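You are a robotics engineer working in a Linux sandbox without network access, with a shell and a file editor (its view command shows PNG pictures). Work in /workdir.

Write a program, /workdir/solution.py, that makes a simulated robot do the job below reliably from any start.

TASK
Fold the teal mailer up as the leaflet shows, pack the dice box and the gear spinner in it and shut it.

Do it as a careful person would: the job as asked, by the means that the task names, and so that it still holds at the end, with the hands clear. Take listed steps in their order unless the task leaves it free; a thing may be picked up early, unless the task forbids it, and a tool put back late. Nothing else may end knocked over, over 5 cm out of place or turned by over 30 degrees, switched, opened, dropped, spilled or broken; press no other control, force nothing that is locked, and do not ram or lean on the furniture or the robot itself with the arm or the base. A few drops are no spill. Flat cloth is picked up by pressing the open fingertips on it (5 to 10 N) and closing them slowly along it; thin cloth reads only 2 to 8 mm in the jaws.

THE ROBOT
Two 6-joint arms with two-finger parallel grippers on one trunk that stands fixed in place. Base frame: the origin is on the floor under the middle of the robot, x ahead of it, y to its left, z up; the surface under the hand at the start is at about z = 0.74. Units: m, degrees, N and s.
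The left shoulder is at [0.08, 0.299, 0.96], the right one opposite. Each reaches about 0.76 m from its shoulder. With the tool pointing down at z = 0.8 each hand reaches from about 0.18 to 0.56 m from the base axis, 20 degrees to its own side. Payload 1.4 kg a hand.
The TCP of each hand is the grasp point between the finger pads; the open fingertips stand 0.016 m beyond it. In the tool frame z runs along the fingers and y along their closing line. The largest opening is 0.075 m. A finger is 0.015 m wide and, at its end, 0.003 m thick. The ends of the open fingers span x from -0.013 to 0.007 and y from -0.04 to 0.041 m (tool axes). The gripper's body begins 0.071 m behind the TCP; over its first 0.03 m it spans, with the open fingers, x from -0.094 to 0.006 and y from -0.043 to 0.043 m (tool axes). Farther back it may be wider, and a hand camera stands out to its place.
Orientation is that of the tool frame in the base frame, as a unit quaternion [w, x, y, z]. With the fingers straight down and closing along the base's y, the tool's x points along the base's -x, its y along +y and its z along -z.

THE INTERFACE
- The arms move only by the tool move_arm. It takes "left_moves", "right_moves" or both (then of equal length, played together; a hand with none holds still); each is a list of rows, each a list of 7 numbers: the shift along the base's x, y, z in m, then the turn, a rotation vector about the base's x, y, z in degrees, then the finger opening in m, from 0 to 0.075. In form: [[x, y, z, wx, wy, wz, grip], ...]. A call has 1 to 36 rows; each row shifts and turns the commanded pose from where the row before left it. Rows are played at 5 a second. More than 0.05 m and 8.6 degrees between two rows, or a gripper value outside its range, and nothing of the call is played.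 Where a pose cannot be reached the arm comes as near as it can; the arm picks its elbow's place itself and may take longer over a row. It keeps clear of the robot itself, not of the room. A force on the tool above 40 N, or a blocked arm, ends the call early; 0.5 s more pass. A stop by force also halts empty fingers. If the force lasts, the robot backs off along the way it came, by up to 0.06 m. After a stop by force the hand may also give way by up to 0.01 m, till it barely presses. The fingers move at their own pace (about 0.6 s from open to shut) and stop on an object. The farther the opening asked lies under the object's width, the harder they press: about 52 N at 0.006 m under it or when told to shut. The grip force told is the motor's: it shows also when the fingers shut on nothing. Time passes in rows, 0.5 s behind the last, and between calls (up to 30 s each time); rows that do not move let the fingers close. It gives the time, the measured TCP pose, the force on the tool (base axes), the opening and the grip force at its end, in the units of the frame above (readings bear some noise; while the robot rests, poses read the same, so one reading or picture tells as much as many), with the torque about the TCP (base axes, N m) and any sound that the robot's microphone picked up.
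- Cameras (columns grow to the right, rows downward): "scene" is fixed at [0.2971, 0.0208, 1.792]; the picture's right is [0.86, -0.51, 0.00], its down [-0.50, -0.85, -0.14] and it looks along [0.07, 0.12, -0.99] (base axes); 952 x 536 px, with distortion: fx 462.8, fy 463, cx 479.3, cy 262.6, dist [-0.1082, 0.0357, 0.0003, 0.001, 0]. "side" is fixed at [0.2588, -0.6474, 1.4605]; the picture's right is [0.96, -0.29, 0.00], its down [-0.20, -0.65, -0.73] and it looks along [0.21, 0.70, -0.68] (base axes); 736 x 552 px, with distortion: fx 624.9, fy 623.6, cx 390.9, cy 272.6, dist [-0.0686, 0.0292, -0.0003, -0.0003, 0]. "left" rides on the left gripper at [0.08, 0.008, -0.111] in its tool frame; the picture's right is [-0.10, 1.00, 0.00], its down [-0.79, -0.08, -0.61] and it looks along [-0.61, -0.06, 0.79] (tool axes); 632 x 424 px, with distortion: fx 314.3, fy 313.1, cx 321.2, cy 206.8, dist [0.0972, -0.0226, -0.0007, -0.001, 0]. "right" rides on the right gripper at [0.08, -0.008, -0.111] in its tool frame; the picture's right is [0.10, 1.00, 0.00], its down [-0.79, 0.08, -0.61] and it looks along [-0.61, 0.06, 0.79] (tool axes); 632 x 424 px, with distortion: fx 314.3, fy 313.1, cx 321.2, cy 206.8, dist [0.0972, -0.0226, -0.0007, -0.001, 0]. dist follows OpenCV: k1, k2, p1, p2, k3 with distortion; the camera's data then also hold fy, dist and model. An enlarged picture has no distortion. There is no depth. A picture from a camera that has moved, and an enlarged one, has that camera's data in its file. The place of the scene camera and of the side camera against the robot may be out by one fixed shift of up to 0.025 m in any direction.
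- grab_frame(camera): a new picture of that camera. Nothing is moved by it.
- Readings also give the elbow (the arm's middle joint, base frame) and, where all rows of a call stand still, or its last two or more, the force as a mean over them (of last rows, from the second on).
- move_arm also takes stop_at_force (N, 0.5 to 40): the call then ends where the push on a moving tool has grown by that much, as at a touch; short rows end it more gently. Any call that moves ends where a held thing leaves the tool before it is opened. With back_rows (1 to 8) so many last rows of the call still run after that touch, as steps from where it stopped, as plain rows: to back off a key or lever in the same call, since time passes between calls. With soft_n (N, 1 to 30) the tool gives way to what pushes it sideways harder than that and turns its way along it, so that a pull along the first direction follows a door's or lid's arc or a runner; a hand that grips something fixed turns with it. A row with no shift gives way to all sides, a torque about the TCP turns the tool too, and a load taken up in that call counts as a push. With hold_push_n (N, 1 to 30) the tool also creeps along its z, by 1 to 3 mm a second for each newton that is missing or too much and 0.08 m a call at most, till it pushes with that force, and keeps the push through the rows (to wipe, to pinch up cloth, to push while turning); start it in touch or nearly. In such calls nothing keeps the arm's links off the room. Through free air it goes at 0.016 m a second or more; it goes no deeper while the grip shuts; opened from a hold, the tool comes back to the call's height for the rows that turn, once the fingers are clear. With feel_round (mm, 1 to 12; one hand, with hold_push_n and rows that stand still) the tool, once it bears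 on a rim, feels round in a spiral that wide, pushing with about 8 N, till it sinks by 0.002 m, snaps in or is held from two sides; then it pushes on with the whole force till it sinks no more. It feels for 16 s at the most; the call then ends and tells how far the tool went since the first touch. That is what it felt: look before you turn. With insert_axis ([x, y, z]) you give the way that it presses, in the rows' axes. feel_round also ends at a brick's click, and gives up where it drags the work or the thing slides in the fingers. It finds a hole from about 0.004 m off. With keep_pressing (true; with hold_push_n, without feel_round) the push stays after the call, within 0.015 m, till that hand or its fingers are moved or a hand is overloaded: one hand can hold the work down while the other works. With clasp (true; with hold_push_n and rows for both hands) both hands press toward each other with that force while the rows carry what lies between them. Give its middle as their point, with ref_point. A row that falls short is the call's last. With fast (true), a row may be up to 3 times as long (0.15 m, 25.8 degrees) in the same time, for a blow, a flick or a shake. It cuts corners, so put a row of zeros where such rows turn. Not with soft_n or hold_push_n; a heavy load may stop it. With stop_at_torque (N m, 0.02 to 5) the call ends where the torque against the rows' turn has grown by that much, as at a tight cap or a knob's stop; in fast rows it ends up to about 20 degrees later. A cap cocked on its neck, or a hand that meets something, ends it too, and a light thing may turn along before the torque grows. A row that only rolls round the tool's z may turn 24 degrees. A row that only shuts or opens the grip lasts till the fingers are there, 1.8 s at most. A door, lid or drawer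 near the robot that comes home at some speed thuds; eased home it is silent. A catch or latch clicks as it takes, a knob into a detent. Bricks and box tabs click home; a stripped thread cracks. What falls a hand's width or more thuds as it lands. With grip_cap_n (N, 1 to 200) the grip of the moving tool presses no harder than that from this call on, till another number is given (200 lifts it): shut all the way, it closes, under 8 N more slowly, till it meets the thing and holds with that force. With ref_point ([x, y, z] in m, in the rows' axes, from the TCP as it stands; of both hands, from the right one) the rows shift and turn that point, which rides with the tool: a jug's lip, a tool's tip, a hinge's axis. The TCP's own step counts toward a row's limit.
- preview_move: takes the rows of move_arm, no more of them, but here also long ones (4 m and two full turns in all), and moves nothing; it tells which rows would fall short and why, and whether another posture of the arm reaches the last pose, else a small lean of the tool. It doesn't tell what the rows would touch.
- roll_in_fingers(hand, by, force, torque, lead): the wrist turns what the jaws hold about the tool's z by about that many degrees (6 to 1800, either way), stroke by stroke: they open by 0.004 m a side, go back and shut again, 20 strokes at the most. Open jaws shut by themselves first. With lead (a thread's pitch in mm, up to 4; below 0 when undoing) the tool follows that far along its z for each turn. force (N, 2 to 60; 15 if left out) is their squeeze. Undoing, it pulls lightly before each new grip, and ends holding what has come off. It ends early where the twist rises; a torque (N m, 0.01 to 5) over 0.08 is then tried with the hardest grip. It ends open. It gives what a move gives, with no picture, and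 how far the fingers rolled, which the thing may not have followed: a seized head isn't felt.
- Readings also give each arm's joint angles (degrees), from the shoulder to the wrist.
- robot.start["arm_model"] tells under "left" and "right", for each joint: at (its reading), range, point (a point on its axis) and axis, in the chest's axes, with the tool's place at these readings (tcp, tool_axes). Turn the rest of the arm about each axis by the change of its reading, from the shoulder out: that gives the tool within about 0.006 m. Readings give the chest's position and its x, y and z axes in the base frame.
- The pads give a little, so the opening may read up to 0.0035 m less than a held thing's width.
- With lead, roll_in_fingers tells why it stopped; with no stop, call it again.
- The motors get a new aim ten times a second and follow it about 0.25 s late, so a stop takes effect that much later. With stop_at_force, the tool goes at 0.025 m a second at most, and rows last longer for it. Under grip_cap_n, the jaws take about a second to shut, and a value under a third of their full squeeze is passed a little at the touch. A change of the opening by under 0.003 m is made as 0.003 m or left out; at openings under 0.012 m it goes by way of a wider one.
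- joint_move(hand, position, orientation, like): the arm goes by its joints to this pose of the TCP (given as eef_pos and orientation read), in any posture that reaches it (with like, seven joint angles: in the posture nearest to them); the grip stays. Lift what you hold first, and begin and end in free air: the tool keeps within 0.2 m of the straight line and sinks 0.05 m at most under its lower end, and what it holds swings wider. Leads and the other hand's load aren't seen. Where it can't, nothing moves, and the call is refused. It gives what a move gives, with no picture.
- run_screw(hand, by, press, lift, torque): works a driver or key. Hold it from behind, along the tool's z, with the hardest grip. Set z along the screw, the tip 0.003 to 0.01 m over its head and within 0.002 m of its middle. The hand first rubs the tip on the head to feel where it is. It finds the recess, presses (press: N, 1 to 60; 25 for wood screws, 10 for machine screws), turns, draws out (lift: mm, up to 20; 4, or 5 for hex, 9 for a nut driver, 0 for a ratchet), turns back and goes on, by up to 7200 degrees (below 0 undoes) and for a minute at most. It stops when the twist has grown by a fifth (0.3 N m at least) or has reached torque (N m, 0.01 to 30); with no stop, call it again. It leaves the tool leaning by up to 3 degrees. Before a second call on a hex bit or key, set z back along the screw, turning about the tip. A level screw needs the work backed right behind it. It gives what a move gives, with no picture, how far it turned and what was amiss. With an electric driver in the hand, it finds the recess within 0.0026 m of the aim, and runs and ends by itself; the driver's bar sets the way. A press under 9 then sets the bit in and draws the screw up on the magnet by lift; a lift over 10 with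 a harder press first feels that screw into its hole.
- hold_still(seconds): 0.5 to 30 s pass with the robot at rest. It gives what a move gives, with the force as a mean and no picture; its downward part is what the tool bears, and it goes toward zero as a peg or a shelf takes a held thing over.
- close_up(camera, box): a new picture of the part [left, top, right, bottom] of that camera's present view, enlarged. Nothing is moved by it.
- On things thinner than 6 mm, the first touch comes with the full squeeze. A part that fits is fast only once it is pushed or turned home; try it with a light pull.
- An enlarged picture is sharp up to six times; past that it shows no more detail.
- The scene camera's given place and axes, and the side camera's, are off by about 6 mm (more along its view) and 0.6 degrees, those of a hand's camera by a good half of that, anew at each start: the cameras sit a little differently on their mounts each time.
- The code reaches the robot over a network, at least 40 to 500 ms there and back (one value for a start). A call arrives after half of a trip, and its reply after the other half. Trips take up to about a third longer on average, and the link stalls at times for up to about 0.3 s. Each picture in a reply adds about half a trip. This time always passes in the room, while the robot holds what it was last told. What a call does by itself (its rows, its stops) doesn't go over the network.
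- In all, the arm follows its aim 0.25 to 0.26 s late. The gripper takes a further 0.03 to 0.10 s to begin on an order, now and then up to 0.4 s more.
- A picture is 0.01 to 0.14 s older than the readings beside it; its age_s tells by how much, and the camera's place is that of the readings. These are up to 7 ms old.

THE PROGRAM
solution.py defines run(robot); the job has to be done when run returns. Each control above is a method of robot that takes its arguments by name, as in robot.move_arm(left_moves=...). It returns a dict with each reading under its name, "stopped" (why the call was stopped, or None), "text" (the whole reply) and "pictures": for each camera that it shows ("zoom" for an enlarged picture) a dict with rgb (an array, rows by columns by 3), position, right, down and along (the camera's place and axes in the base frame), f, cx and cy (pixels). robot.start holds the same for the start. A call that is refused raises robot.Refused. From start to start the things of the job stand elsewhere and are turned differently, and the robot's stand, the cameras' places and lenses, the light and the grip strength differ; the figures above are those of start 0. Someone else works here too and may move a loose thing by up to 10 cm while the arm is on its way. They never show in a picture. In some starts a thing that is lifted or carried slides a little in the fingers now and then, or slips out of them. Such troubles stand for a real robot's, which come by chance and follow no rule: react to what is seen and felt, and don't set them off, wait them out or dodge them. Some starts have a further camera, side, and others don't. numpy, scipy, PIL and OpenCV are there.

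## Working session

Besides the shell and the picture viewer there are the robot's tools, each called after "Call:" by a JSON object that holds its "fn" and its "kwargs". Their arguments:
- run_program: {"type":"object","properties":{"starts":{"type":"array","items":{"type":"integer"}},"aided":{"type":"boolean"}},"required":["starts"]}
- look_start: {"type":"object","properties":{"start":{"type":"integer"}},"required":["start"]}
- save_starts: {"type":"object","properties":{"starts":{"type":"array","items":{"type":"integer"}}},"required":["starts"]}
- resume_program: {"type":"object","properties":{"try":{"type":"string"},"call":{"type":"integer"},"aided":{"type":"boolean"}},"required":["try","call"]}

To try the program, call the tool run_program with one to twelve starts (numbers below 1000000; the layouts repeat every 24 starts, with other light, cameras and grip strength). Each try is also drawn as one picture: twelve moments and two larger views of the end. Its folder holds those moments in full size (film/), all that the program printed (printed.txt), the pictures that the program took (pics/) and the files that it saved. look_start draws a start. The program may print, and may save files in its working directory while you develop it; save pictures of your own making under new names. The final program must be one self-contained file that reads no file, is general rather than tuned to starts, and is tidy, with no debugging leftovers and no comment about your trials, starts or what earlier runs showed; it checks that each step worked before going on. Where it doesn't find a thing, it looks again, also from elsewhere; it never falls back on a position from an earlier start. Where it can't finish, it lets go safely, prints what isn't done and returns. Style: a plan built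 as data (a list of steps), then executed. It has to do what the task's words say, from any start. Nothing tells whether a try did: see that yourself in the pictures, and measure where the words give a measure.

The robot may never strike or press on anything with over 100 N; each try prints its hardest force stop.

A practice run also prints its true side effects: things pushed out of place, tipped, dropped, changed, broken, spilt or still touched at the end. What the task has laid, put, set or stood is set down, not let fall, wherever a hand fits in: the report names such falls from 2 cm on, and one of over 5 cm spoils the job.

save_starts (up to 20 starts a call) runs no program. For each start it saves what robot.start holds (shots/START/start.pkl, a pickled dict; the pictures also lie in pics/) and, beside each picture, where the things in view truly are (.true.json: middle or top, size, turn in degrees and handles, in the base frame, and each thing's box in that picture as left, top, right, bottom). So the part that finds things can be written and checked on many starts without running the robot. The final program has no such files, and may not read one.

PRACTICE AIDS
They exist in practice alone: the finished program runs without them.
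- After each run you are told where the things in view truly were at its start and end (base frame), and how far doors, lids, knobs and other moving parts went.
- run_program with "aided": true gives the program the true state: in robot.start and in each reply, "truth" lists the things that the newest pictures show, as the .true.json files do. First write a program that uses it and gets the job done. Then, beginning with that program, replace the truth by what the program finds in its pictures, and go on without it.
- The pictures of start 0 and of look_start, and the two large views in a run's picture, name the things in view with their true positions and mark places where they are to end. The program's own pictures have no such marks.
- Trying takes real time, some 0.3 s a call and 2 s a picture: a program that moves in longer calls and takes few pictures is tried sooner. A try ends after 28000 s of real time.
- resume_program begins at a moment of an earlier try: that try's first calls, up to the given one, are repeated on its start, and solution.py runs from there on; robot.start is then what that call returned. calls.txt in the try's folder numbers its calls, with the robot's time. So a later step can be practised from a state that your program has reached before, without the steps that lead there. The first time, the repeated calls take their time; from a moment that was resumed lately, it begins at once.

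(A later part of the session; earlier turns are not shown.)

```bash
cd /workdir; cat dev/core.py
```

```text
import cv2
import numpy as np
from scipy.spatial.transform import Rotation, Slerp

MM = 0.001
TABLE = 0.74
SIDES = ("left", "right")
JOINTS = [0, 1, 3, 4, 5, 6]


def turn(vector):
    """Rotation matrix of a rotation vector in degrees."""
    return Rotation.from_rotvec(np.radians(np.asarray(vector, float))).as_matrix()


def turn_of(matrix):
    """Rotation vector in degrees of a rotation matrix."""
    return np.degrees(Rotation.from_matrix(matrix).as_rotvec())


def frame(rotation=None, place=(0, 0, 0)):
    T = np.eye(4)
    if rotation is not None:
        T[:3, :3] = rotation
    T[:3, 3] = place
    return T


def inverse(T):
    return frame(T[:3, :3].T, -T[:3, :3].T @ T[:3, 3])


def apply(T, points):
    return np.asarray(points, float) @ T[:3, :3].T + T[:3, 3]


def orthonormal(matrix):
    u, _, v = np.linalg.svd(matrix)
    return u @ v


def blend(A, B, t):
    return frame(turn(t * turn_of(B[:3, :3] @ A[:3, :3].T)) @ A[:3, :3], A[:3, 3] + t * (B[:3, 3] - A[:3, 3]))


def gap(A, B):
    """Shift (m) and turn (rad) that take pose B to pose A."""
    return np.r_[A[:3, 3] - B[:3, 3], np.radians(turn_of(A[:3, :3] @ B[:3, :3].T))]


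def nudged(T, step):
    return frame(turn(np.degrees(step[3:])) @ T[:3, :3], T[:3, 3] + step[:3])


# ---------------------------------------------------------------- cameras

class View:
    """A picture with its lens and the camera's pose."""

    def __init__(self, picture):
        self.rgb = picture["rgb"]
        self.f = np.array([picture["f"], picture.get("fy", picture["f"])], float)
        self.c = np.array([picture["cx"], picture["cy"]], float)
        self.dist = np.array(picture.get("dist", np.zeros(5)), float)
        self.pose = frame(orthonormal(np.c_[picture["right"], picture["down"], picture["along"]]), picture["position"])
        self.smooth = cv2.GaussianBlur(self.rgb.astype("f4"), (0, 0), 0.7)

    def project(self, points, pose=None):
        pose = self.pose if pose is None else pose
        d = (np.asarray(points, float) - pose[:3, 3]) @ pose[:3, :3]
        z = np.maximum(d[..., 2], 1e-3)
        x, y = d[..., 0] / z, d[..., 1] / z
        k1, k2, p1, p2, k3 = self.dist
        r2 = np.minimum(x * x + y * y, 3.0)
        k = 1 + r2 * (k1 + r2 * (k2 + r2 * k3))
        return np.stack([x * k + 2 * p1 * x * y + p2 * (r2 + 2 * x * x),
                         y * k + p1 * (r2 + 2 * y * y) + 2 * p2 * x * y], -1) * self.f + self.c

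    def on_level(self, pixels, z):
        """The points at height z that these pixels show."""
        K = np.array([[self.f[0], 0, self.c[0]], [0, self.f[1], self.c[1]], [0, 0, 1]])
        xy = cv2.undistortPoints(np.asarray(pixels, float).reshape(-1, 1, 2), K, self.dist).reshape(-1, 2)
        rays = np.c_[xy, np.ones(len(xy))] @ self.pose[:3, :3].T
        return self.pose[:3, 3] + rays * ((z - self.pose[2, 3]) / rays[:, 2:])

    def sample(self, pixels, image=None):
        pixels = np.clip(pixels, -1e4, 1e4).astype("f4")
        return cv2.remap(self.smooth if image is None else image, pixels[..., 0], pixels[..., 1],
                         cv2.INTER_LINEAR, borderValue=(np.nan,) * 3)


def tealness(rgb):
    return (rgb[..., 1] + rgb[..., 2]) / 2 - rgb[..., 0]


def edge_normals(view, points, along, outward, pose=None):
    """Pixels of edge points and the edges' outward unit normals in the picture."""
    uv = view.project(points, pose)
    t = view.project(points + along * MM, pose) - uv
    n = np.c_[-t[:, 1], t[:, 0]] / (np.linalg.norm(t, axis=1)[:, None] + 1e-9)
    side = ((view.project(points + outward * MM, pose) - uv) * n).sum(1)
    return uv, n * np.where(side < 0, -1, 1)[:, None]


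def peak(score):
    """Index of each row's maximum, to a fraction, and its height."""
    i = np.arange(len(score))
    k = np.clip(score.argmax(1), 1, score.shape[1] - 2)
    a, b, c = score[i, k - 1], score[i, k], score[i, k + 1]
    part = np.where((a > 0) & (c > 0), 0.5 * (a - c) / np.minimum(a - 2 * b + c, -1e-6), 0)
    return k + np.clip(part, -1, 1), b


def pose_jacobian(view, points, normals, centre, pose=None):
    """Pixels that the points move along their normals for a shift and a turn about centre."""
    uv = view.project(points, pose)
    moves = [np.broadcast_to(e, points.shape) for e in np.eye(3)] + [np.cross(e, points - centre) for e in np.eye(3)]
    return np.stack([((view.project(points + 1e-4 * m, pose) - uv) * normals).sum(1) * 1e4 for m in moves], 1)


FINGER_EDGES = [  # from, to (x, y beyond the pad, z in mm), number of points, outward direction
    ((5.06, 3.93, 13), (4.85, 7.29, -5), 8, (0, 1, 0)),
    ((4.99, 9.14, -13), (4.82, 19.8, -38), 10, (0, 1, 0)),
    ((1.98, 0.45, 16.17), (-5.02, 0.48, 16.14), 3, (0, -1, 0)),
    ((-10.32, 0.57, 11.98), (-21.47, 0.76, 0), 6, (0, -1, 0)),
    ((-25.09, 1.08, -4.02), (-43.5, 2.38, -24.03), 8, (0, -1, 0)),
    ((5.1, 1.0, 16.02), (5.1, 1.8, 16.02), 3, (1, 0, 1)),
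]


def fit_mount(views, mount):
    """The hand camera's pose in the tool frame, from the outline of the wide open fingers."""
    points, along, outward = [], [], []
    for sign in (1, -1):
        for a, b, n, out in FINGER_EDGES:
            flip = np.array([1, sign, 1])
            points += list((np.linspace(a, b, n) + [0, 37.5, 0]) * flip * MM)
            along += [np.subtract(b, a) * flip / np.linalg.norm(np.subtract(b, a))] * n
            outward += [np.multiply(out, flip)] * n
    points, along, outward = np.array(points), np.array(along), np.array(outward, float)
    view = views[0]
    light = np.max([v.smooth.mean(2) for v in views], 0)
    prior = np.diag(1 / np.r_[[3 * MM] * 3, [np.radians(0.3)] * 3] ** 2)
    tool = frame(None, mount[:3, 3])
    start = tool
    for reach in (22, 18, 14, 10, 8, 6, 4, 3, 3, 3):
        camera = frame(mount[:3, :3])
        local = apply(frame(tool[:3, :3], tool[:3, 3] - 2 * start[:3, 3]), np.zeros(3))
        here = (points - start[:3, 3]) @ tool[:3, :3].T + local + start[:3, 3]
        uv, n = edge_normals(view, here, along, outward, camera)
        steps = np.arange(-reach - 1, reach + 1.01, 0.5)
        profile = view.sample(uv[:, None] + steps[None, :, None] * n[:, None], light)
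        k, height = peak(np.nan_to_num(profile[:, 4:] - profile[:, :-4]))
        miss = -reach + 0.5 * k
        J = pose_jacobian(view, here, n, local + start[:3, 3], camera)
        step = np.zeros(6)
        for _ in range(5):
            w = (height > 8) / (1 + ((miss - J @ step) / (reach / 6)) ** 2) / (reach / 8) ** 2
            step = np.linalg.solve(J.T @ (J * w[:, None]) + prior, J.T @ (w * miss) - prior @ gap(tool, start))
        tool = nudged(tool, step)
    seen = frame(tool[:3, :3], tool[:3, 3] - start[:3, 3] - tool[:3, :3] @ start[:3, 3])
    return inverse(seen) @ frame(mount[:3, :3]), float(np.median(np.abs(miss)))


# ---------------------------------------------------------------- the flat blank

HALF_OUTLINE = [
    (0, 266.2), (45.1, 266.2), (53.4, 264.6), (60.8, 259.8), (65.6, 252.4), (67.3, 244), (67.3, 212), (72.7, 212),
    (72.7, 205.1), (123.5, 186.7), (123.5, 157.3), (115.7, 145.2), (106.2, 133.5), (97.6, 125.5), (88.9, 120), (82, 117),
    (72.8, 115.3), (72.6, 112.7), (80.4, 112.5), (80.4, 110.1), (102.3, 108.7), (126.9, 94.5), (126.9, 58.8),
    (122.9, 54.8), (80.6, 54.8), (80.6, 51.9), (83.8, 51.4), (89.7, 52.9), (144.9, 52.9), (145.3, 48.6), (209.6, 45.6),
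    (209.6, 10.1), (212.5, 8.1), (212.5, -8.1), (209.6, -10.1), (209.6, -45.6), (145.3, -48.6), (144.9, -52.9),
    (89.7, -52.9), (83.8, -51.4), (80.6, -51.9), (80.6, -54.8), (122.9, -54.8), (126.9, -58.8), (126.9, -94.5),
    (102.3, -108.7), (80.4, -110.1), (80.4, -112.2), (11.3, -112.2), (9.8, -107.1), (5.4, -102.6), (0, -101.2)]
OUTLINE = np.array(HALF_OUTLINE + [(-x, y) for x, y in HALF_OUTLINE[-2:0:-1]]) * MM
CARD = 2.7 * MM


def outline_points():
    points, along = [], []
    for a, b in zip(OUTLINE, np.roll(OUTLINE, -1, 0)):
        length = np.linalg.norm(b - a)
        t = (b - a) / length
        for s in np.linspace(2 * MM, length - 2 * MM, int(length / (4 * MM))):
            x, y = np.abs(a + t * s) / MM
            if not (78 < x < 129 and 50 < y < 56) and x < 210:
                points.append([*(a + t * s), CARD])
                along.append([*t, 0])
    along = np.array(along)
    return np.array(points), along, np.cross([0, 0, 1], along)


RIM = outline_points()


def fit_blank(view, pose, reaches=(30, 20, 12, 8, 5, 3, 3), level=False):
    """Fit the flat blank's pose to its outline: pose, number of edge points, their miss in pixels."""
    teal = tealness(view.smooth)
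    share = teal / (view.smooth.mean(2) + 10)
    stiff = np.array([1e4, 1e4, 1e14, 1e14, 1e14, 1e3] if level else [1e4] * 3 + [1e3] * 3)
    for reach in reaches:
        points = apply(pose, RIM[0])
        uv, n = edge_normals(view, points, RIM[1] @ pose[:3, :3].T, RIM[2] @ pose[:3, :3].T)
        steps = np.arange(-reach - 3, reach + 3.01, 0.5)
        line = uv[:, None] + steps[None, :, None] * n[:, None]
        value, part = view.sample(line, teal), view.sample(line, share)
        fall = np.where((part[:, :-12] > 0.25) & (part[:, 12:] < -0.03), value[:, 4:-8] - value[:, 8:-4], -1)
        k, height = peak(np.nan_to_num(fall, nan=-1))
        good = (height > 5) & ((points - view.pose[:3, 3]) @ view.pose[:3, 2] > 0.03)
        sight = view.pose[:3, 3] - points
        facing = (sight * (RIM[2] @ pose[:3, :3].T)).sum(1) / np.linalg.norm(sight, axis=1)
        miss = -reach + 0.5 * k - 0.57 * np.maximum(facing, 0)
        J = pose_jacobian(view, points, n, pose[:3, 3])
        step = np.zeros(6)
        for _ in range(5):
            w = good / (1 + ((miss - J @ step) / max(0.5, reach / 6)) ** 2)
            step = np.linalg.solve(J.T @ (J * w[:, None]) + np.diag(stiff), J.T @ (w * miss))
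        pose = nudged(pose, step)
    left = np.abs(miss - J @ step)[good]
    return pose, int((left < 1).sum()), float(np.median(left)) if len(left) else 9.0


# ---------------------------------------------------------------- the arms

class Arm:
    """Kinematics of one arm, with what has been learnt about the errors of its readings."""

    STIFFNESS = np.array([80, 80, 80, 10, 10, 10.0])
    MASSES = (1.47, 0.98, 0.47, 0.4, 0.6)
    ERROR_MEAN = np.r_[np.zeros(6), [0.05] * 6, [0.15] * 6, -0.14, [-0.04] * 5]
    ERROR_SPREAD = np.r_[0.7, 0.7, 0.7, 2, 2, 2, 0.01, 0.08, 0.15, 0.3, 0.6, 0.6, [0.1] * 6, [0.04] * 6]
    TOOL_SPREAD = np.r_[[1.5 * MM] * 3, [np.radians(0.2)] * 3]

    def __init__(self, start, side):
        model = start["arm_model"][side]
        chest = frame(orthonormal(np.array(start["chest axes"]).T), start["chest position"])
        self.side = side
        self.q0 = np.radians(np.array(model["at"])[JOINTS])
        self.limits = np.radians(np.array(model["range"])[JOINTS])
        self.axes = np.array(model["axis"])[JOINTS] @ chest[:3, :3].T
        self.axes /= np.linalg.norm(self.axes, axis=1)[:, None]
        self.points = apply(chest, np.array(model["point"])[JOINTS])
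        self.home = chest @ frame(orthonormal(np.array(model["tool_axes"]).T), model["tcp"])
        self.cross = [np.cross(np.eye(3), a) for a in self.axes]
        self.errors = self.ERROR_MEAN.copy()
        self.tool = np.zeros(6)
        self.heading = np.zeros(6)
        self.lead = np.radians(np.outer([-1, 1], [0.17, 0.6, 0.4, 0.2, 0.35, 0.25]))
        self.q = self.q0.copy()
        self.read(start)
        self.mount = inverse(self.reading) @ View(start["pictures"][side]).pose
        self.aim = self.reading
        self.goal = self.q.copy()
        self.push = np.zeros(6)
        self.load = np.zeros(6)
        self.grip = min(start[side + "_width"], 0.075)

    def chain(self, q):
        """Tool pose, joint axes and points on them."""
        R, t = np.eye(3), np.zeros(3)
        axes, points = np.empty((6, 3)), np.empty((6, 3))
        for i, (d, K) in enumerate(zip(q - self.q0, self.cross)):
            axes[i], points[i] = R @ self.axes[i], R @ self.points[i] + t
            R = R @ (np.eye(3) + np.sin(d) * K + (1 - np.cos(d)) * K @ K)
            t = points[i] - R @ self.points[i]
        return frame(R, t) @ self.home, axes, points

    def jacobian(self, q):
        T, axes, points = self.chain(q)
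        return T, np.vstack([np.cross(axes, T[:3, 3] - points).T, axes.T])

    def features(self, q, heading):
        """What each joint's error depends on: nothing, the torque that it bears, its sign, the last motion."""
        T, axes, p = self.chain(q)
        centres = np.array([(p[1] + p[2]) / 2, (p[2] + p[3]) / 2, p[4], p[5], apply(T, [-0.043, 0, -0.08])])
        torque = -np.cross(axes, T[:3, 3] - p) @ self.load[:3] - axes @ self.load[3:]
        for j in range(1, 6):
            arm = (np.array(self.MASSES[j - 1:])[:, None] * (centres[j - 1:] - p[j])).sum(0)
            torque[j] += 9.81 * (axes[j, 1] * arm[0] - axes[j, 0] * arm[1])
        return np.array([np.ones(6), torque, np.tanh(torque / 0.1), heading])

    def joint_error(self, q, heading):
        return np.radians((self.features(q, heading) * self.errors.reshape(4, 6)).sum(0))

    def true_pose(self, q, heading):
        return self.chain(q + self.joint_error(q, heading))[0] @ nudged(np.eye(4), self.tool)

    def solve(self, T, q, steps=40):
        """Joint angles near q that put the bare chain at T, and what is left over in m."""
        weight = np.array([1, 1, 1, 0.2, 0.2, 0.2])
        for _ in range(steps):
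            now, J = self.jacobian(q)
            e, J = gap(T, now) * weight, J * weight[:, None]
            if np.abs(e).max() < 2e-5:
                break
            d = np.linalg.solve(J.T @ J + 1e-4 * np.eye(6), J.T @ e)
            q = np.clip(q + d * min(1, 0.4 / (np.abs(d).max() + 1e-12)), self.limits[:, 0], self.limits[:, 1])
        return q, float(np.linalg.norm(e))

    def joints_for(self, T, q, heading):
        """The joint readings at which the tool truly is at T."""
        error = self.joint_error(q, heading)
        q, left = self.solve(T @ inverse(nudged(np.eye(4), self.tool)), q + error)
        return q - self.joint_error(q - error, heading), left

    def strain(self, q, load):
        """How far the joints have to be led for the tool to exert this force and torque."""
        return self.jacobian(q)[1].T @ load / self.STIFFNESS

    def read(self, reply):
        w, x, y, z = reply[self.side + "_orientation"]
        self.reading = frame(Rotation.from_quat([x, y, z, w]).as_matrix(), reply[self.side + "_eef_pos"])
        q = np.radians(np.array(reply[self.side + "_joint angles"])[JOINTS])
        self.heading = np.clip(self.heading + np.degrees(q - self.q) / 0.15, -1, 1)
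        self.q = q
        self.force = np.array(reply[self.side + "_force"])
        self.width = reply[self.side + "_width"]

    @property
    def pose(self):
        return self.true_pose(self.q, self.heading)


def calibrate(arms, sightings, mailers):
    """Fit both arms' errors and the mailer's poses to (side, joints, heading, mailer index, tool pose on the mailer)."""
    size = 30
    n = 2 * size + 3 * len(mailers)
    spread = np.r_[np.tile(np.r_[Arm.ERROR_SPREAD, Arm.TOOL_SPREAD], 2), [0.1, 0.1, 0.3] * len(mailers)]
    noise = np.r_[[0.7 * MM] * 3, [np.radians(0.13)] * 3]
    for _ in range(4):
        now = np.r_[np.concatenate([np.r_[arms[s].errors - Arm.ERROR_MEAN, arms[s].tool] for s in SIDES]), np.zeros(n - 2 * size)]
        H, g, misses = np.diag(1 / spread ** 2), -now / spread ** 2, []
        for side, q, heading, index, seen in sightings:
            arm, at = arms[side], size * SIDES.index(side)
            T, M = arm.true_pose(q, heading), mailers[index]
            joint = arm.jacobian(q + arm.joint_error(q, heading))[1]
            J = np.zeros((6, n))
            J[:, at:at + 24] = np.hstack([joint * np.radians(f) for f in arm.features(q, heading)])
            J[:3, at + 24:at + 27] = J[3:, at + 27:at + 30] = T[:3, :3]
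            k = 2 * size + 3 * index
            J[0, k] = J[1, k + 1] = J[5, k + 2] = -1
            J[:3, k + 2] = -np.cross([0, 0, 1], T[:3, 3] - M[:3, 3])
            miss = gap(M @ seen, T)
            w = 1 / noise ** 2 / (1 + np.mean((miss / noise) ** 2) / 9) ** 0.5
            H += J.T @ (J * w[:, None])
            g += J.T @ (w * miss)
            misses.append(miss)
        step = np.linalg.solve(H, g)
        for i, side in enumerate(SIDES):
            arms[side].errors += step[size * i:size * i + 24]
            arms[side].tool += step[size * i + 24:size * i + 30]
        for i, (x, y, a) in enumerate(step[2 * size:].reshape(-1, 3)):
            mailers[i] = nudged(mailers[i], np.array([x, y, 0, 0, 0, a]))
    return np.array(misses)


class Way:
    """A waypoint: the tool's pose (None: stay), the opening, and a force to exert at a point of the tool."""

    def __init__(self, pose=None, grip=None, force=(0, 0, 0), point=(0, 0, 0.016), rows=1):
        self.pose, self.grip, self.rows = pose, grip, rows
        self.force, self.point = np.array(force, float), np.array(point, float)


class Rig:
    """Both arms, moved by true tool poses."""

    def __init__(self, robot):
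        self.robot = robot
        self.arms = {side: Arm(robot.start, side) for side in SIDES}
        self.reply = robot.start

    def call(self, name, **arguments):
        self.reply = getattr(self.robot, name)(**arguments)
        if "left_eef_pos" in self.reply:
            for arm in self.arms.values():
                arm.read(self.reply)
        return self.reply

    def look(self, camera):
        view = View(self.call("grab_frame", camera=camera)["pictures"][camera])
        if camera in SIDES:
            view.pose = self.arms[camera].pose @ self.arms[camera].mount
        return view

    def rows(self, arm, poses, grips, loads):
        """Rows through true poses; each joint is led by what its friction takes."""
        rows, q, heading, before = [], arm.goal, arm.heading, (arm.aim, arm.grip, arm.push, arm.load)
        for T, grip, arm.load in zip(poses, grips, loads):
            new, left = arm.joints_for(T, q, heading)
            if left > 0.003:
                arm.aim, arm.grip, arm.push, arm.load = before
                raise OutOfReach(f"the {arm.side} hand cannot reach {T[:3, 3].round(3)}")
            heading = np.clip(heading + np.degrees(new - q) / 0.15, -1, 1)
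            arm.push = np.clip(arm.push + 8 * (new - q), arm.lead[0], arm.lead[1])
            q = new
            rows += self.rows_to(arm, q + arm.push + arm.strain(q, arm.load), grip)
        arm.goal = q
        return rows

    def rows_to(self, arm, q, grip):
        aim = arm.chain(np.clip(q, arm.limits[:, 0], arm.limits[:, 1]))[0]
        step = gap(aim, arm.aim)
        arm.aim, arm.grip = aim, grip
        n = int(max(np.linalg.norm(step[:3]) / 0.049, np.degrees(np.linalg.norm(step[3:])) / 8.5)) + 1
        return [[float(v) for v in (*step[:3] / n, *np.degrees(step[3:]) / n, grip)]] * n

    def play(self, rows, **options):
        n = max(len(r) for r in rows.values())
        rows = {s: r + [[0.0] * 6 + [self.arms[s].grip]] * (n - len(r)) for s, r in rows.items()}
        for i in range(0, n, 36):
            reply = self.call("move_arm", **{s + "_moves": r[i:i + 36] for s, r in rows.items()}, **options)
            if reply["stopped"] or "out of reach" in reply["text"]:
                for side in rows:
                    arm = self.arms[side]
                    arm.aim, arm.goal, arm.push, arm.load = arm.reading, arm.q.copy(), np.zeros(6), np.zeros(6)
                return False
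        return True

    def move(self, paths, speed=0.15, **options):
        """paths: for each hand a list of ways; the hands pass their waypoints together."""
        arms = {s: self.arms[s] for s in paths}
        last = {s: (a.true_pose(a.goal, a.heading), a.grip, a.load) for s, a in arms.items()}
        poses, grips, loads = ({s: [] for s in paths} for _ in range(3))
        for i in range(max(len(p) for p in paths.values())):
            ends, pivots, n = {}, {}, 1
            for s, path in paths.items():
                way = path[min(i, len(path) - 1)]
                T = last[s][0] if way.pose is None else way.pose
                load = np.r_[way.force, np.cross(T[:3, :3] @ way.point, way.force)]
                ends[s], pivots[s] = (T, last[s][1] if way.grip is None else way.grip, load), frame(None, way.point)
                step = gap(T @ pivots[s], last[s][0] @ pivots[s])
                length, angle = np.linalg.norm(step[:3]), np.linalg.norm(step[3:])
                n = max(n, way.rows, int(max(length, 0.12 * angle) / (speed / 5) + 0.999), int(np.degrees(angle) / 7.5) + 1)
            for s, pivot in pivots.items():
                poses[s] += [blend(last[s][0] @ pivot, ends[s][0] @ pivot, k / n) @ inverse(pivot) for k in range(1, n + 1)]
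                grips[s] += [ends[s][1]] * n
                loads[s] += list(np.linspace(last[s][2], ends[s][2], n + 1)[1:])
            last = ends
        return self.play({s: self.rows(arms[s], poses[s], grips[s], loads[s]) for s in paths}, **options)

    def settle(self, sides, within=1.0 * MM, tries=3):
        """In free air: bring the hands to their goals against the joints' friction."""
        for _ in range(tries):
            rows = {}
            for side in sides:
                arm = self.arms[side]
                miss = arm.goal - arm.q
                J = arm.jacobian(arm.q)[1]
                if np.linalg.norm(J[:3] @ miss) < within and np.abs(miss).max() < np.radians(0.6):
                    continue
                held = arm.push + miss
                width = arm.lead[1] - arm.lead[0]
                for j in range(6):
                    way = int(arm.heading[j] > 0)
                    if abs(arm.heading[j]) > 0.99 and abs(arm.push[j] - arm.lead[way, j]) < 1e-4:
                        arm.lead[way, j] = held[j]
                        arm.lead[1 - way, j] = held[j] + (width[j] if way == 0 else -width[j])
                    if abs(miss[j]) > np.radians(0.08):
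                        arm.push[j] = arm.lead[int(miss[j] > 0), j]
                rows[side] = self.rows_to(arm, arm.goal + arm.push, arm.grip)
            if not rows:
                return
            self.play(rows)


class OutOfReach(Exception):
    pass
```

```bash
cd /workdir; cat dev/model.py dev/job.py dev/steps.py
```

```text
# ---------------------------------------------------------------- the mailer's panels

def panel_table():
    """Each panel's parent, a point of its crease, the way it extends from there and its outline, in mm on the flat blank."""
    def both(half):
        return half + [(-x, y) for x, y in half[::-1]]

    table = {
        "base": (None, (0, 0), (0, 1), both([(83.2, -51.5), (83.2, 51.5)])),
        "front": ("base", (0, -51.5), (0, -1), both([(0.1, -101.2), (5.4, -102.6), (9.8, -107.1), (11.3, -112.2), (80.4, -112.2), (80.4, -51.5)])),
        "back": ("base", (0, 51.5), (0, 1), both([(80.4, 51.5), (80.4, 112.5)])),
        "lid": ("back", (0, 112.5), (0, 1), both([(72.6, 112.5), (72.6, 212.1)])),
        "tuck": ("lid", (0, 212.1), (0, 1), both([(67.3, 212.1), (67.3, 244), (65.6, 252.4), (60.8, 259.8), (53.4, 264.6), (45.1, 266.2)]))}
    ear = [(79.85, 54.8), (122.9, 54.8), (126.9, 58.8), (126.9, 94.5), (102.3, 108.7), (79.85, 110.1)]
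    wing = [(72.1, 115.3), (82, 117), (88.9, 120), (97.6, 125.5), (106.2, 133.5), (115.7, 145.2), (123.5, 157.3), (123.5, 186.7), (72.1, 205.1)]
    sided = {
        "front ear": ("front", 79.85, [(x, -y) for x, y in ear[::-1]]),
        "back ear": ("back", 79.85, ear),
        "wing": ("lid", 72.1, wing),
        "outer": ("base", 83.2, [(83.2, -51.4), (89.7, -52.9), (144.4, -52.9), (144.4, 52.9), (89.7, 52.9), (83.2, 51.4)]),
        "top": ("outer", 144.4, [(144.4, -48.6), (151.1, -48.3), (151.1, 48.3), (144.4, 48.6)]),
        "inner": ("top", 151.1, [(151.1, -48.3), (209.6, -45.6), (209.6, 45.6), (151.1, 48.3)])}
    for side, s in (("left", -1), ("right", 1)):
        for name, (parent, x, outline) in sided.items():
            parent = f"{side} {parent}" if parent in sided else parent
            table[f"{side} {name}"] = (parent, (s * x, 0), (s, 0), [(s * u, v) for u, v in outline[::s]])
    return table


PANELS = panel_table()
CREASES = [name for name in PANELS if name != "base"]


def crease_line(name):
    """A point on a panel's crease and the axis that it folds about, on the flat blank."""
    _, (x, y), (u, v), _ = PANELS[name]
    return np.array([x * MM, y * MM, CARD / 2]), np.array([v, -u, 0.0])


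def panel_poses(pose, angles):
    """For each panel, the move that takes it from the flat blank to where it is."""
    poses = {"base": pose}
    for name in CREASES:
        point, axis = crease_line(name)
        R = turn(axis * angles.get(name, 0))
        poses[name] = poses[PANELS[name][0]] @ frame(R, point - R @ point)
    return poses


# ---------------------------------------------------------------- moves in the mailer's frame
# x runs to the mailer's right, y toward its lid; places are in mm. Moves are written for the
# right hand (side 1) and mirrored for the left hand (side -1).

HAND = {1: "right", -1: "left"}
TIP = (-1, 0, 16)


def tool(yaw, roll=0, pitch=0):
    """Fingers down with the camera toward yaw, then turned about the tool's x and y."""
    return turn([0, 0, yaw]) @ np.diag([1.0, -1, -1]) @ turn([roll, 0, 0]) @ turn([0, pitch, 0])


def at(place, rotation, point=TIP, grip=None, force=(0, 0, 0), rows=1, on=None):
    """A waypoint that puts a point of the tool at a place of the mailer, or of a folded panel (on)."""
    pose = frame(rotation, (np.array(place, float) - rotation @ point) * MM)
    return Way(pose if on is None else on @ pose, None if grip is None else grip * MM, force, np.array(point) * MM, rows)


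def stay(grip=None, force=(0, 0, 0), point=TIP, rows=1):
    return Way(None, None if grip is None else grip * MM, force, np.array(point) * MM, rows)


def full(name):
    return name if name in PANELS else "right " + name.replace("_", " ")


def folded(name, **angles):
    """A panel's pose in the mailer's frame; the keywords name creases on the right side."""
    return panel_poses(np.eye(4), {full(k): v for k, v in angles.items()})[full(name)]


def turning(angles, rotations):
    """The tool's rotation as a function of a flap's angle, through the given ones."""
    between = Slerp(angles, Rotation.from_matrix(np.array(rotations)))
    return lambda angle: between(np.clip(angle, angles[0], angles[-1])).as_matrix()


def cos_sin(angle):
    return np.cos(np.radians(angle)), np.sin(np.radians(angle))


class Job(Rig):
    """The hands at work on the mailer, whose pose and crease angles are as last seen."""

    def placed(self, side, way):
        across, swap = np.diag([side, 1, 1, 1.0]), np.diag([1, side, 1, 1.0])
        pose = None if way.pose is None else self.pose @ across @ way.pose @ swap
        return Way(pose, way.grip, self.pose[:3, :3] @ (way.force * [side, 1, 1]), way.point * [1, side, 1], way.rows)

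    def do(self, paths, speed=0.15, **options):
        return self.move({HAND[s]: [self.placed(s, way) for way in path] for s, path in paths.items()}, speed, **options)

    def where(self, side, point=TIP):
        """Where a point of the tool is now, mirrored like the moves."""
        T = inverse(self.pose) @ self.arms[HAND[side]].pose
        return apply(T, np.multiply(point, [1, side, 1]) * MM) * [side, 1, 1] / MM

    def angle(self, name, side=1):
        return self.angles[name if name in PANELS else f"{HAND[side]} {name}"]

    def panel(self, side, name, **angles):
        """A panel's pose as last seen, or with other crease angles, mirrored like the moves."""
        seen = {crease: self.angle(crease.replace("right ", ""), side) for crease in CREASES if "left" not in crease}
        return folded(name, **{**seen, **angles})


# ---------------------------------------------------------------- folding

REST = at((240, -50, 130), tool(-45, 0, -10))


CORNER = (5, 0, 16)


def press_base(job, side, x, y, width, yaw=0):
    """Hold the mailer down with two fingertips, the hand leaning away toward yaw."""
    lean = tool(yaw, 0, -42)
    job.do({side: [at((x, y, 90), lean, CORNER, width), at((x, y, 12), lean, CORNER)]})
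    job.do({side: [at((x, y, 3), lean, CORNER), stay(force=(0, 0, -15), point=CORNER, rows=3)]}, 0.05)


def let_go_base(job, side, yaw=0, away=0):
    lean, place = tool(yaw, 0, -42), job.where(side, CORNER) * [1, 1, 0]
    job.do({side: [stay(point=CORNER), at(place + [0, 0, 12], lean, CORNER), at(place + [*away * np.array(cos_sin(yaw)), 85], lean, CORNER), REST]})


def pinch_up(job, side, edge, outward, upright, roll=24):
    """Pinch a flat flap between its edge and the card behind its crease, and tip it up a little."""
    edge, outward = np.array([*edge, 0.0]), np.array([*outward, 0.0])
    axis = np.cross(outward, [0, 0, 1])
    sign, low = np.sign(upright[:, 1] @ outward), -1 if abs(upright[2, 0]) < 0.05 else 5
    level, outer, middle = turn(-3.5 * axis) @ upright, (low, 37.5 * sign, 16), (low, -8 * sign, 16)
    start = edge + 4 * outward
    job.do({side: [at(start + [0, 0, 60], level, outer, 75), at(start + [0, 0, 8], level, outer)]})
    job.do({side: [at(start + [0, 0, 1], level, outer), stay(force=(0, 0, -19), point=middle, rows=4)]}, 0.05)
    job.do({side: [stay(45, (0, 0, -19), middle, 5)]}, grip_cap_n=12)
    inner = (low, -sign * (job.arms[HAND[side]].width / MM / 2 + 1.5), 16)
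    place = job.where(side, inner) * [1, 1, 0] + [0, 0, 2] - 3 * outward
    raised = turn(roll * axis) @ upright
    job.do({side: [at(place, raised, inner, force=(0, 0, -19), rows=4)]}, 0.2)
    job.do({side: [stay(point=inner), at(place + [0, 0, 25], raised, inner, rows=2), stay(75), at(start + [0, 0, 50], upright, outer)]}, grip_cap_n=200)


def yaw_of(T):
    return np.degrees(np.arctan2(T[1, 0], T[0, 0]))


def drag(job, spots, target):
    """Slide the flat blank to target under the shut fingertips of one or both hands; spots are in its frame."""
    poses = [blend(job.pose, target, t) for t in np.linspace(0, 1, 7)]
    down, along, up = {}, {}, {}
    for side, spot in spots.items():
        track = np.array([apply(T, np.multiply([*spot, 0], MM)) for T in poses]) / MM
        back = (job.arms[HAND[side]].points[0] / MM - track)[:, :2]
        far = np.linalg.norm(back, axis=1).max()
        lean = tool(np.degrees(np.arctan2(back[3, 1], back[3, 0])), 0, -np.clip((far - 400) / 4.5, 15, 42))
        ahead = np.gradient(track, axis=0)
        ahead /= np.linalg.norm(ahead, axis=1)[:, None] + 1
        down[HAND[side]] = [at(track[0] + [0, 0, z], lean, CORNER, 0) for z in (70, 12)]
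        along[HAND[side]] = [at(track[0] + [0, 0, 3], lean, CORNER), stay(force=(0, 0, -9), point=CORNER, rows=2)]
        along[HAND[side]] += [at(p + [0, 0, 3], lean, CORNER, force=4 * a - [0, 0, 9]) for p, a in zip(track[1:], ahead[1:])]
        up[HAND[side]] = [stay(point=CORNER, rows=2), at(track[-1] + [0, 0, 70], lean, CORNER)]
    job.move(down)
    job.move(along, 0.08)
    job.move(up)
    job.pose = target


def arrange(job, target):
    """Shift and swivel the flat blank until it lies at target. The fingertips slip a little, so they go a little farther."""
    for _ in range(14):
        miss = gap(target, job.pose)
        shift, angle = np.linalg.norm(miss[:2]), np.degrees(miss[5])
        if shift > (0.03 if abs(angle) > 20 else 0.012):
            side = 1 if job.pose[1, 3] + target[1, 3] < 0 else -1
            drag(job, {side: (0, 0)}, nudged(job.pose, miss * [1, 1, 0, 0, 0, 0] * min(1.2 + 0.01 / shift, 0.12 / shift)))
        elif abs(angle) > 4:
            angle = np.clip(1.25 * angle + 5 * np.sign(angle), -70, 70)
            right = 95 * turn([0, 0, -90 - yaw_of(job.pose) - angle / 2])[:2, 0]
            drag(job, {1: right, -1: -right}, job.pose @ frame(turn([0, 0, angle])))
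        else:
            return
        job.move({HAND[side]: [PARK[side]] for side in HAND}, 0.25)
        job.see()
        job.note(f"arranged {job.pose[:2, 3].round(3)} {yaw_of(job.pose):.0f}")


PARK = {side: at((270, -330 * side, 900), tool(180)) for side in HAND}
WING_GRIP = (90, 168, 1.3), turn([0, 0, 20]) @ turn([0, 90, 0]) @ tool(-90)


def raise_back(job, side, midway, target):
    pinch_up(job, side, (123.5, 172), (1, 0), tool(-90, 0, -10), 18)
    job.note("pinched")
    press_base(job, -side, 5, -36, 55, -65)
    spatula, lower = turn([0, 0, 20]) @ turn([0, 65, 0]) @ tool(-90), (-1, -15, 16)
    job.do({side: [at((150, 188, 30), spatula, lower, 30), at((135, 184, 3.5), spatula, lower)]})
    job.do({side: [at((90, 168, 3.5), spatula, lower)]}, 0.04)
    job.note("under")
    job.do({side: [at(*WING_GRIP, grip=0, rows=5, on=folded("right wing", back=3, lid=2, wing=22))]})
    job.note("shut")

    def swing(angle, along=0, down=0):
        c, s = cos_sin(angle)
        way = at(*WING_GRIP, on=folded("right wing", back=angle, lid=np.interp(angle, [0, 90, 115, 145], [2, 0, -10, -35]), wing=np.interp(angle, [20, 60], [22, 0])))
        way.force = along * np.array([0, -s, c]) - [0, 0, down]
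        way.point = inverse(way.pose)[:3] @ folded("back", back=angle) @ [0.057, 0.1125, 0, 1]
        return way

    job.do({side: [swing(a, a / 30) for a in (*range(10, 91, 10), 75, 60, 48)]}, 0.08)
    job.note("half")
    let_go_base(job, -side, -65)
    job.pose = midway
    job.do({side: [swing(50)]}, 0.08)
    job.note("carried")
    press_base(job, -side, 5, -36, 55, -65)
    job.do({side: [swing(a, a / 30) for a in range(60, 101, 10)] + [swing(114, 3, 4)]}, 0.08)
    job.note("117")
    let_go_base(job, -side, -65, 50)
    job.note("free")
    job.do({side: [swing(a, 0, 8) for a in (130, 145)]}, 0.08)
    job.call("hold_still", seconds=5)
    job.note("over")
    job.do({side: [swing(a, 0, (a - 80) / 15) for a in range(130, 79, -10)]}, 0.1)
    job.note("back")
    job.pose = target
    job.do({side: [swing(80)]}, 0.08)
    job.note("there")
    job.do({side: [stay(40, rows=3), at((150, 190, 1.3), WING_GRIP[1], on=folded("lid", back=80)), at((220, 20, 130), tool(-20, 0, -50)), REST]})
    job.note("done")


class Push:
    """A fingertip that turns a flap about its crease, pushing square to it with as much force as it takes."""

    def __init__(self, job, side, name, spot, rotation, point, **angles):
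        self.job, self.side, self.point, self.force = job, side, point, 2.0
        self.rotation = rotation if callable(rotation) else lambda angle: rotation
        flat = job.panel(side, name, **{**angles, name.replace(" ", "_"): 0})
        hinge, axis = crease_line(full(name))
        self.axis, self.normal = flat[:3, :3] @ axis, flat[:3, 2]
        spot = np.multiply([*spot, 0], MM)
        hinge = hinge + axis * (axis @ (spot - hinge))
        self.hinge, self.lever = apply(flat, hinge) / MM, flat[:3, :3] @ (spot - hinge) / MM

    def way(self, angle, force=0):
        place = self.hinge + turn(self.axis * angle) @ self.lever
        return at(place, self.rotation(angle), self.point, force=force * turn(self.axis * (angle - 12)) @ self.normal)

    def felt(self):
        """The flap's angle, from where the fingertip is."""
        arm = self.job.where(self.side, self.point) - self.hinge
        return (np.degrees(np.arctan2(np.cross(self.lever, arm) @ self.axis, self.lever @ arm)) + 90) % 360 - 90

    def to(self, end, most=9, step=18):
        angle = self.felt()
        for _ in range(int((end - angle) / step) + 5):
            goal = min(angle + step, end)
            self.job.do({self.side: [self.way((angle + goal) / 2, self.force), self.way(goal, self.force)]}, 0.08)
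            before, angle = angle, self.felt()
            self.job.trace(self, goal, angle)
            if angle > end - 3 or (self.force >= most and angle < before + 2):
                break
            self.force = float(np.clip(self.force + 0.15 * (goal - angle), 1, most))
        return angle

    def ease(self, end):
        """The ways that let the flap spring back slowly."""
        start = self.felt()
        return [self.way(start + t * (end - start), self.force * max(0, 1 - 1.3 * t)) for t in np.linspace(0.2, 1, 5)]


def raise_front(job, side):
    for _ in range(3):
        if job.angle("front") > 7:
            break
        pinch_up(job, side, (30, -112.2), (0, -1), tool(0, 0, -20), 20)
        job.see()
        job.note("pinched")
    scoop, pad = tool(22, 42), (-1, 13, 16)
    job.do({side: [at((26, -128, 25), scoop, pad, 26)]})
    press_base(job, -side, 14, 24, 0)
    job.do({side: [at((26, -120, 2.5), scoop, pad), at((26, -102, 2.5), scoop, pad)]}, 0.04)
    job.note("under")
    push = Push(job, side, "front", (26, -99), lambda angle: tool(22, np.interp(angle, [70, 130], [42, 52])), pad)
    push.to(146, 7)
    job.call("hold_still", seconds=10)
    job.note("over")
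    job.do({side: push.ease(60) + [at((26, -110, 45), scoop, pad), at((26, -125, 100), tool(0, 20), pad), REST]}, 0.12)
    let_go_base(job, -side)
    job.note("done")


def fold_ear(job, side, end):
    """Push the ear at the back (end 1) or front (end -1) round, low down; it springs back to about square."""
    if end > 0:
        lean = turning([15, 90, 160], [tool(-100, -46), tool(-105, -46), tool(-135, -46)])
    else:
        lean = turning([15, 75, 160], [turn([22, 0, 0]) @ tool(0, 0, -44), tool(10, 0, -44), tool(32, 0, -44)])
    first = lean(0)
    push = Push(job, side, "back ear" if end > 0 else "front ear", (118, 65.5 * end), lean, TIP)
    behind = push.hinge + push.lever - 17 * push.normal * [1, 1, 0]
    job.do({side: [at(behind + [35, 0, 70], first, grip=0), at(behind + [35, 0, 10], first), at(behind, first)]})
    job.note("behind")
    push.to(164, 4, 24)
    job.call("hold_still", seconds=2)
    job.note("round")
    job.do({side: push.ease(60) + [at((135, 25 * end, 25), lean(75)), at((175, 10 * end, 90), lean(75))]}, 0.12)
    job.note("eased")


def front_grip(angle, height=46, **more):
    """The fingers astride the front wall, the hand leaning to its own side."""
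    return at((30, -51.5 - height, 1.35), turn([90, 0, 0]) @ tool(0, 0, -40), on=folded("front", front=angle), **more)


def carry(job, side, target):
    """Slide the mailer to target by its front wall."""
    now = job.angle("front")
    job.do({side: [front_grip(now, 110, grip=45), front_grip(now, 70)]})
    job.do({side: [front_grip(now), stay(0, rows=5)]}, 0.08)
    job.pose = target
    job.do({side: [front_grip(now)]}, 0.08)
    job.do({side: [stay(45, rows=3), front_grip(now, 110), REST]})
    job.note("carried")


def fold_ears(job, side):
    press_base(job, -side, 10, 0, 40)
    for end in (1, -1):
        fold_ear(job, side, end)
    job.do({side: [REST]})
    let_go_base(job, -side)
    job.note("ears")


def on_wall(outer, top, inner, reach, y=-10):
    """A spot on the outside of the inner wall and the way into the wall, with the side's creases at these angles."""
    wall = folded("inner", outer=outer, top=top, inner=inner)
    return apply(wall, np.array([reach, y, 0]) * MM) / MM, wall[:3, 2]


def raise_side(job, side):
    for _ in range(3):
        if job.angle("inner", side) > 7:
            break
        pinch_up(job, side, (209.6, -24), (1, 0), tool(-90, 0, -10), 24)
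        job.see()
        job.note("pinched")
    scoop, pad = tool(-90, -42, -10), (-1, -39, 16)
    job.do({side: [at((228, -22, 30), scoop, pad, 75)]})
    press_base(job, -side, 25, 0, 0)
    job.do({side: [at((218, -22, 3.5), scoop, pad), at((200, -22, 3.5), scoop, pad)]}, 0.04)
    job.note("under")
    arc = [on_wall(a, 0, 0, reach, y) for a, reach, y in ((12, 194, -18), (25, 185, -10), (40, 165, -5), (50, 138, 0))]
    job.do({side: [at(spot, scoop, pad, force=1.5 * inward) for spot, inward in arc]}, 0.1)
    job.note("up")
    push = Push(job, side, "outer", (138, 0), scoop, pad)
    push.to(104, 8, 14)
    job.call("hold_still", seconds=3)
    job.note("stop")
    job.do({side: push.ease(45) + [at((175, -10, 115), scoop, pad)]}, 0.12)
    job.note("rest")


def ear_grip(angle, out=0, **more):
    """The fingers astride the back ear, leaning away from the lid."""
    way = at((111 + 0.6 * out, 85 + 0.8 * out, 1.35), turn([-90, 0, 0]) @ tool(0, 0, -38), on=folded("back ear", back=angle, back_ear=90), **more)
    if way.force.any():
        way.point = apply(inverse(way.pose), np.array([80, 41, 0]) * MM)
    return way


def hold_back(job, side):
    """Set the back wall upright by its ear and hold the mailer down there."""
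    now = job.angle("back")
    job.do({side: [ear_grip(now, 80, grip=40), ear_grip(now, 35)]})
    job.do({side: [ear_grip(now), stay(0, rows=5)]}, 0.08)
    job.do({side: [ear_grip(angle, force=(0, 0, -force)) for angle, force in zip(np.linspace(now, 86, 4), (3, 6, 9, 12))]}, 0.05)
    job.angles["back"] = 86
    job.note("back held")


def let_go_back(job, side):
    job.do({side: [stay(rows=2), stay(30, rows=3), ear_grip(86, 70), REST]})


def shut_front(job, side):
    lean = tool(-45, 0, -33)
    push = Push(job, side, "front", (40, -95), lean, TIP)
    start = job.angle("front") - 15
    job.do({side: [at((60, -88, 90), lean, grip=0), push.way(start)]})
    push.to(100, 4)
    job.do({side: push.ease(65) + [at((70, -85, 100), lean)]}, 0.1)
    job.note("front shut")


def roll_side(job, side):
    def pusher(angles, force, reach=191):
        spot, inward = on_wall(*angles, reach)
        return at(spot, tool(-90, -42, -20), (-1, 39, 16), 75, force * inward)

    def pinch(angles, height, force, reach=195):
        (x, y, z), inward = on_wall(*angles, reach)
        width = np.hypot(85 - x, z - height)
        lean = np.degrees(np.arctan2(z - height, 85 - x))
        return at((x, y, z), tool(-90, -lean, -25), (-1, width / 2 + 1.5, 16), width, force * inward)

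    job.do({side: [at((215, -10, 130), tool(-90, -42, -20), (-1, 39, 16), 75), pusher((37, 0, 0), 0)]})
    job.do({side: [pusher(a, 1.5) for a in ((45, 5, 10), (60, 12, 15), (75, 15, 18), (85, 20, 20))]}, 0.1)
    job.note("again")
    job.do({side: [pusher(a, 2.5) for a in ((85, 40, 22), (85, 55, 22))]}, 0.08)
    job.note("bent")
    for angles, height in (((88, 62, 25), 38), ((90, 75, 28), 35), ((90, 88, 35), 30), ((90, 90, 50), 26), ((90, 90, 65), 21), ((90, 90, 80), 18)):
        job.do({side: [pinch(angles, height, 2)]}, 0.05)
        job.note(f"rolled{sum(angles)}")
    job.do({side: [at((79.85, -10, 18), tool(-90, 0, -25), grip=0, rows=5)]}, grip_cap_n=20)
    job.note("shut")
    job.do({side: [stay(force=(0, 0, -20), rows=4)]})
    job.note("clicked")
    job.do({side: [stay(rows=2), stay(35, rows=3), at((79.85, -45, 100), tool(-90, 0, -25)), REST]}, grip_cap_n=200)
    job.note("side")
```

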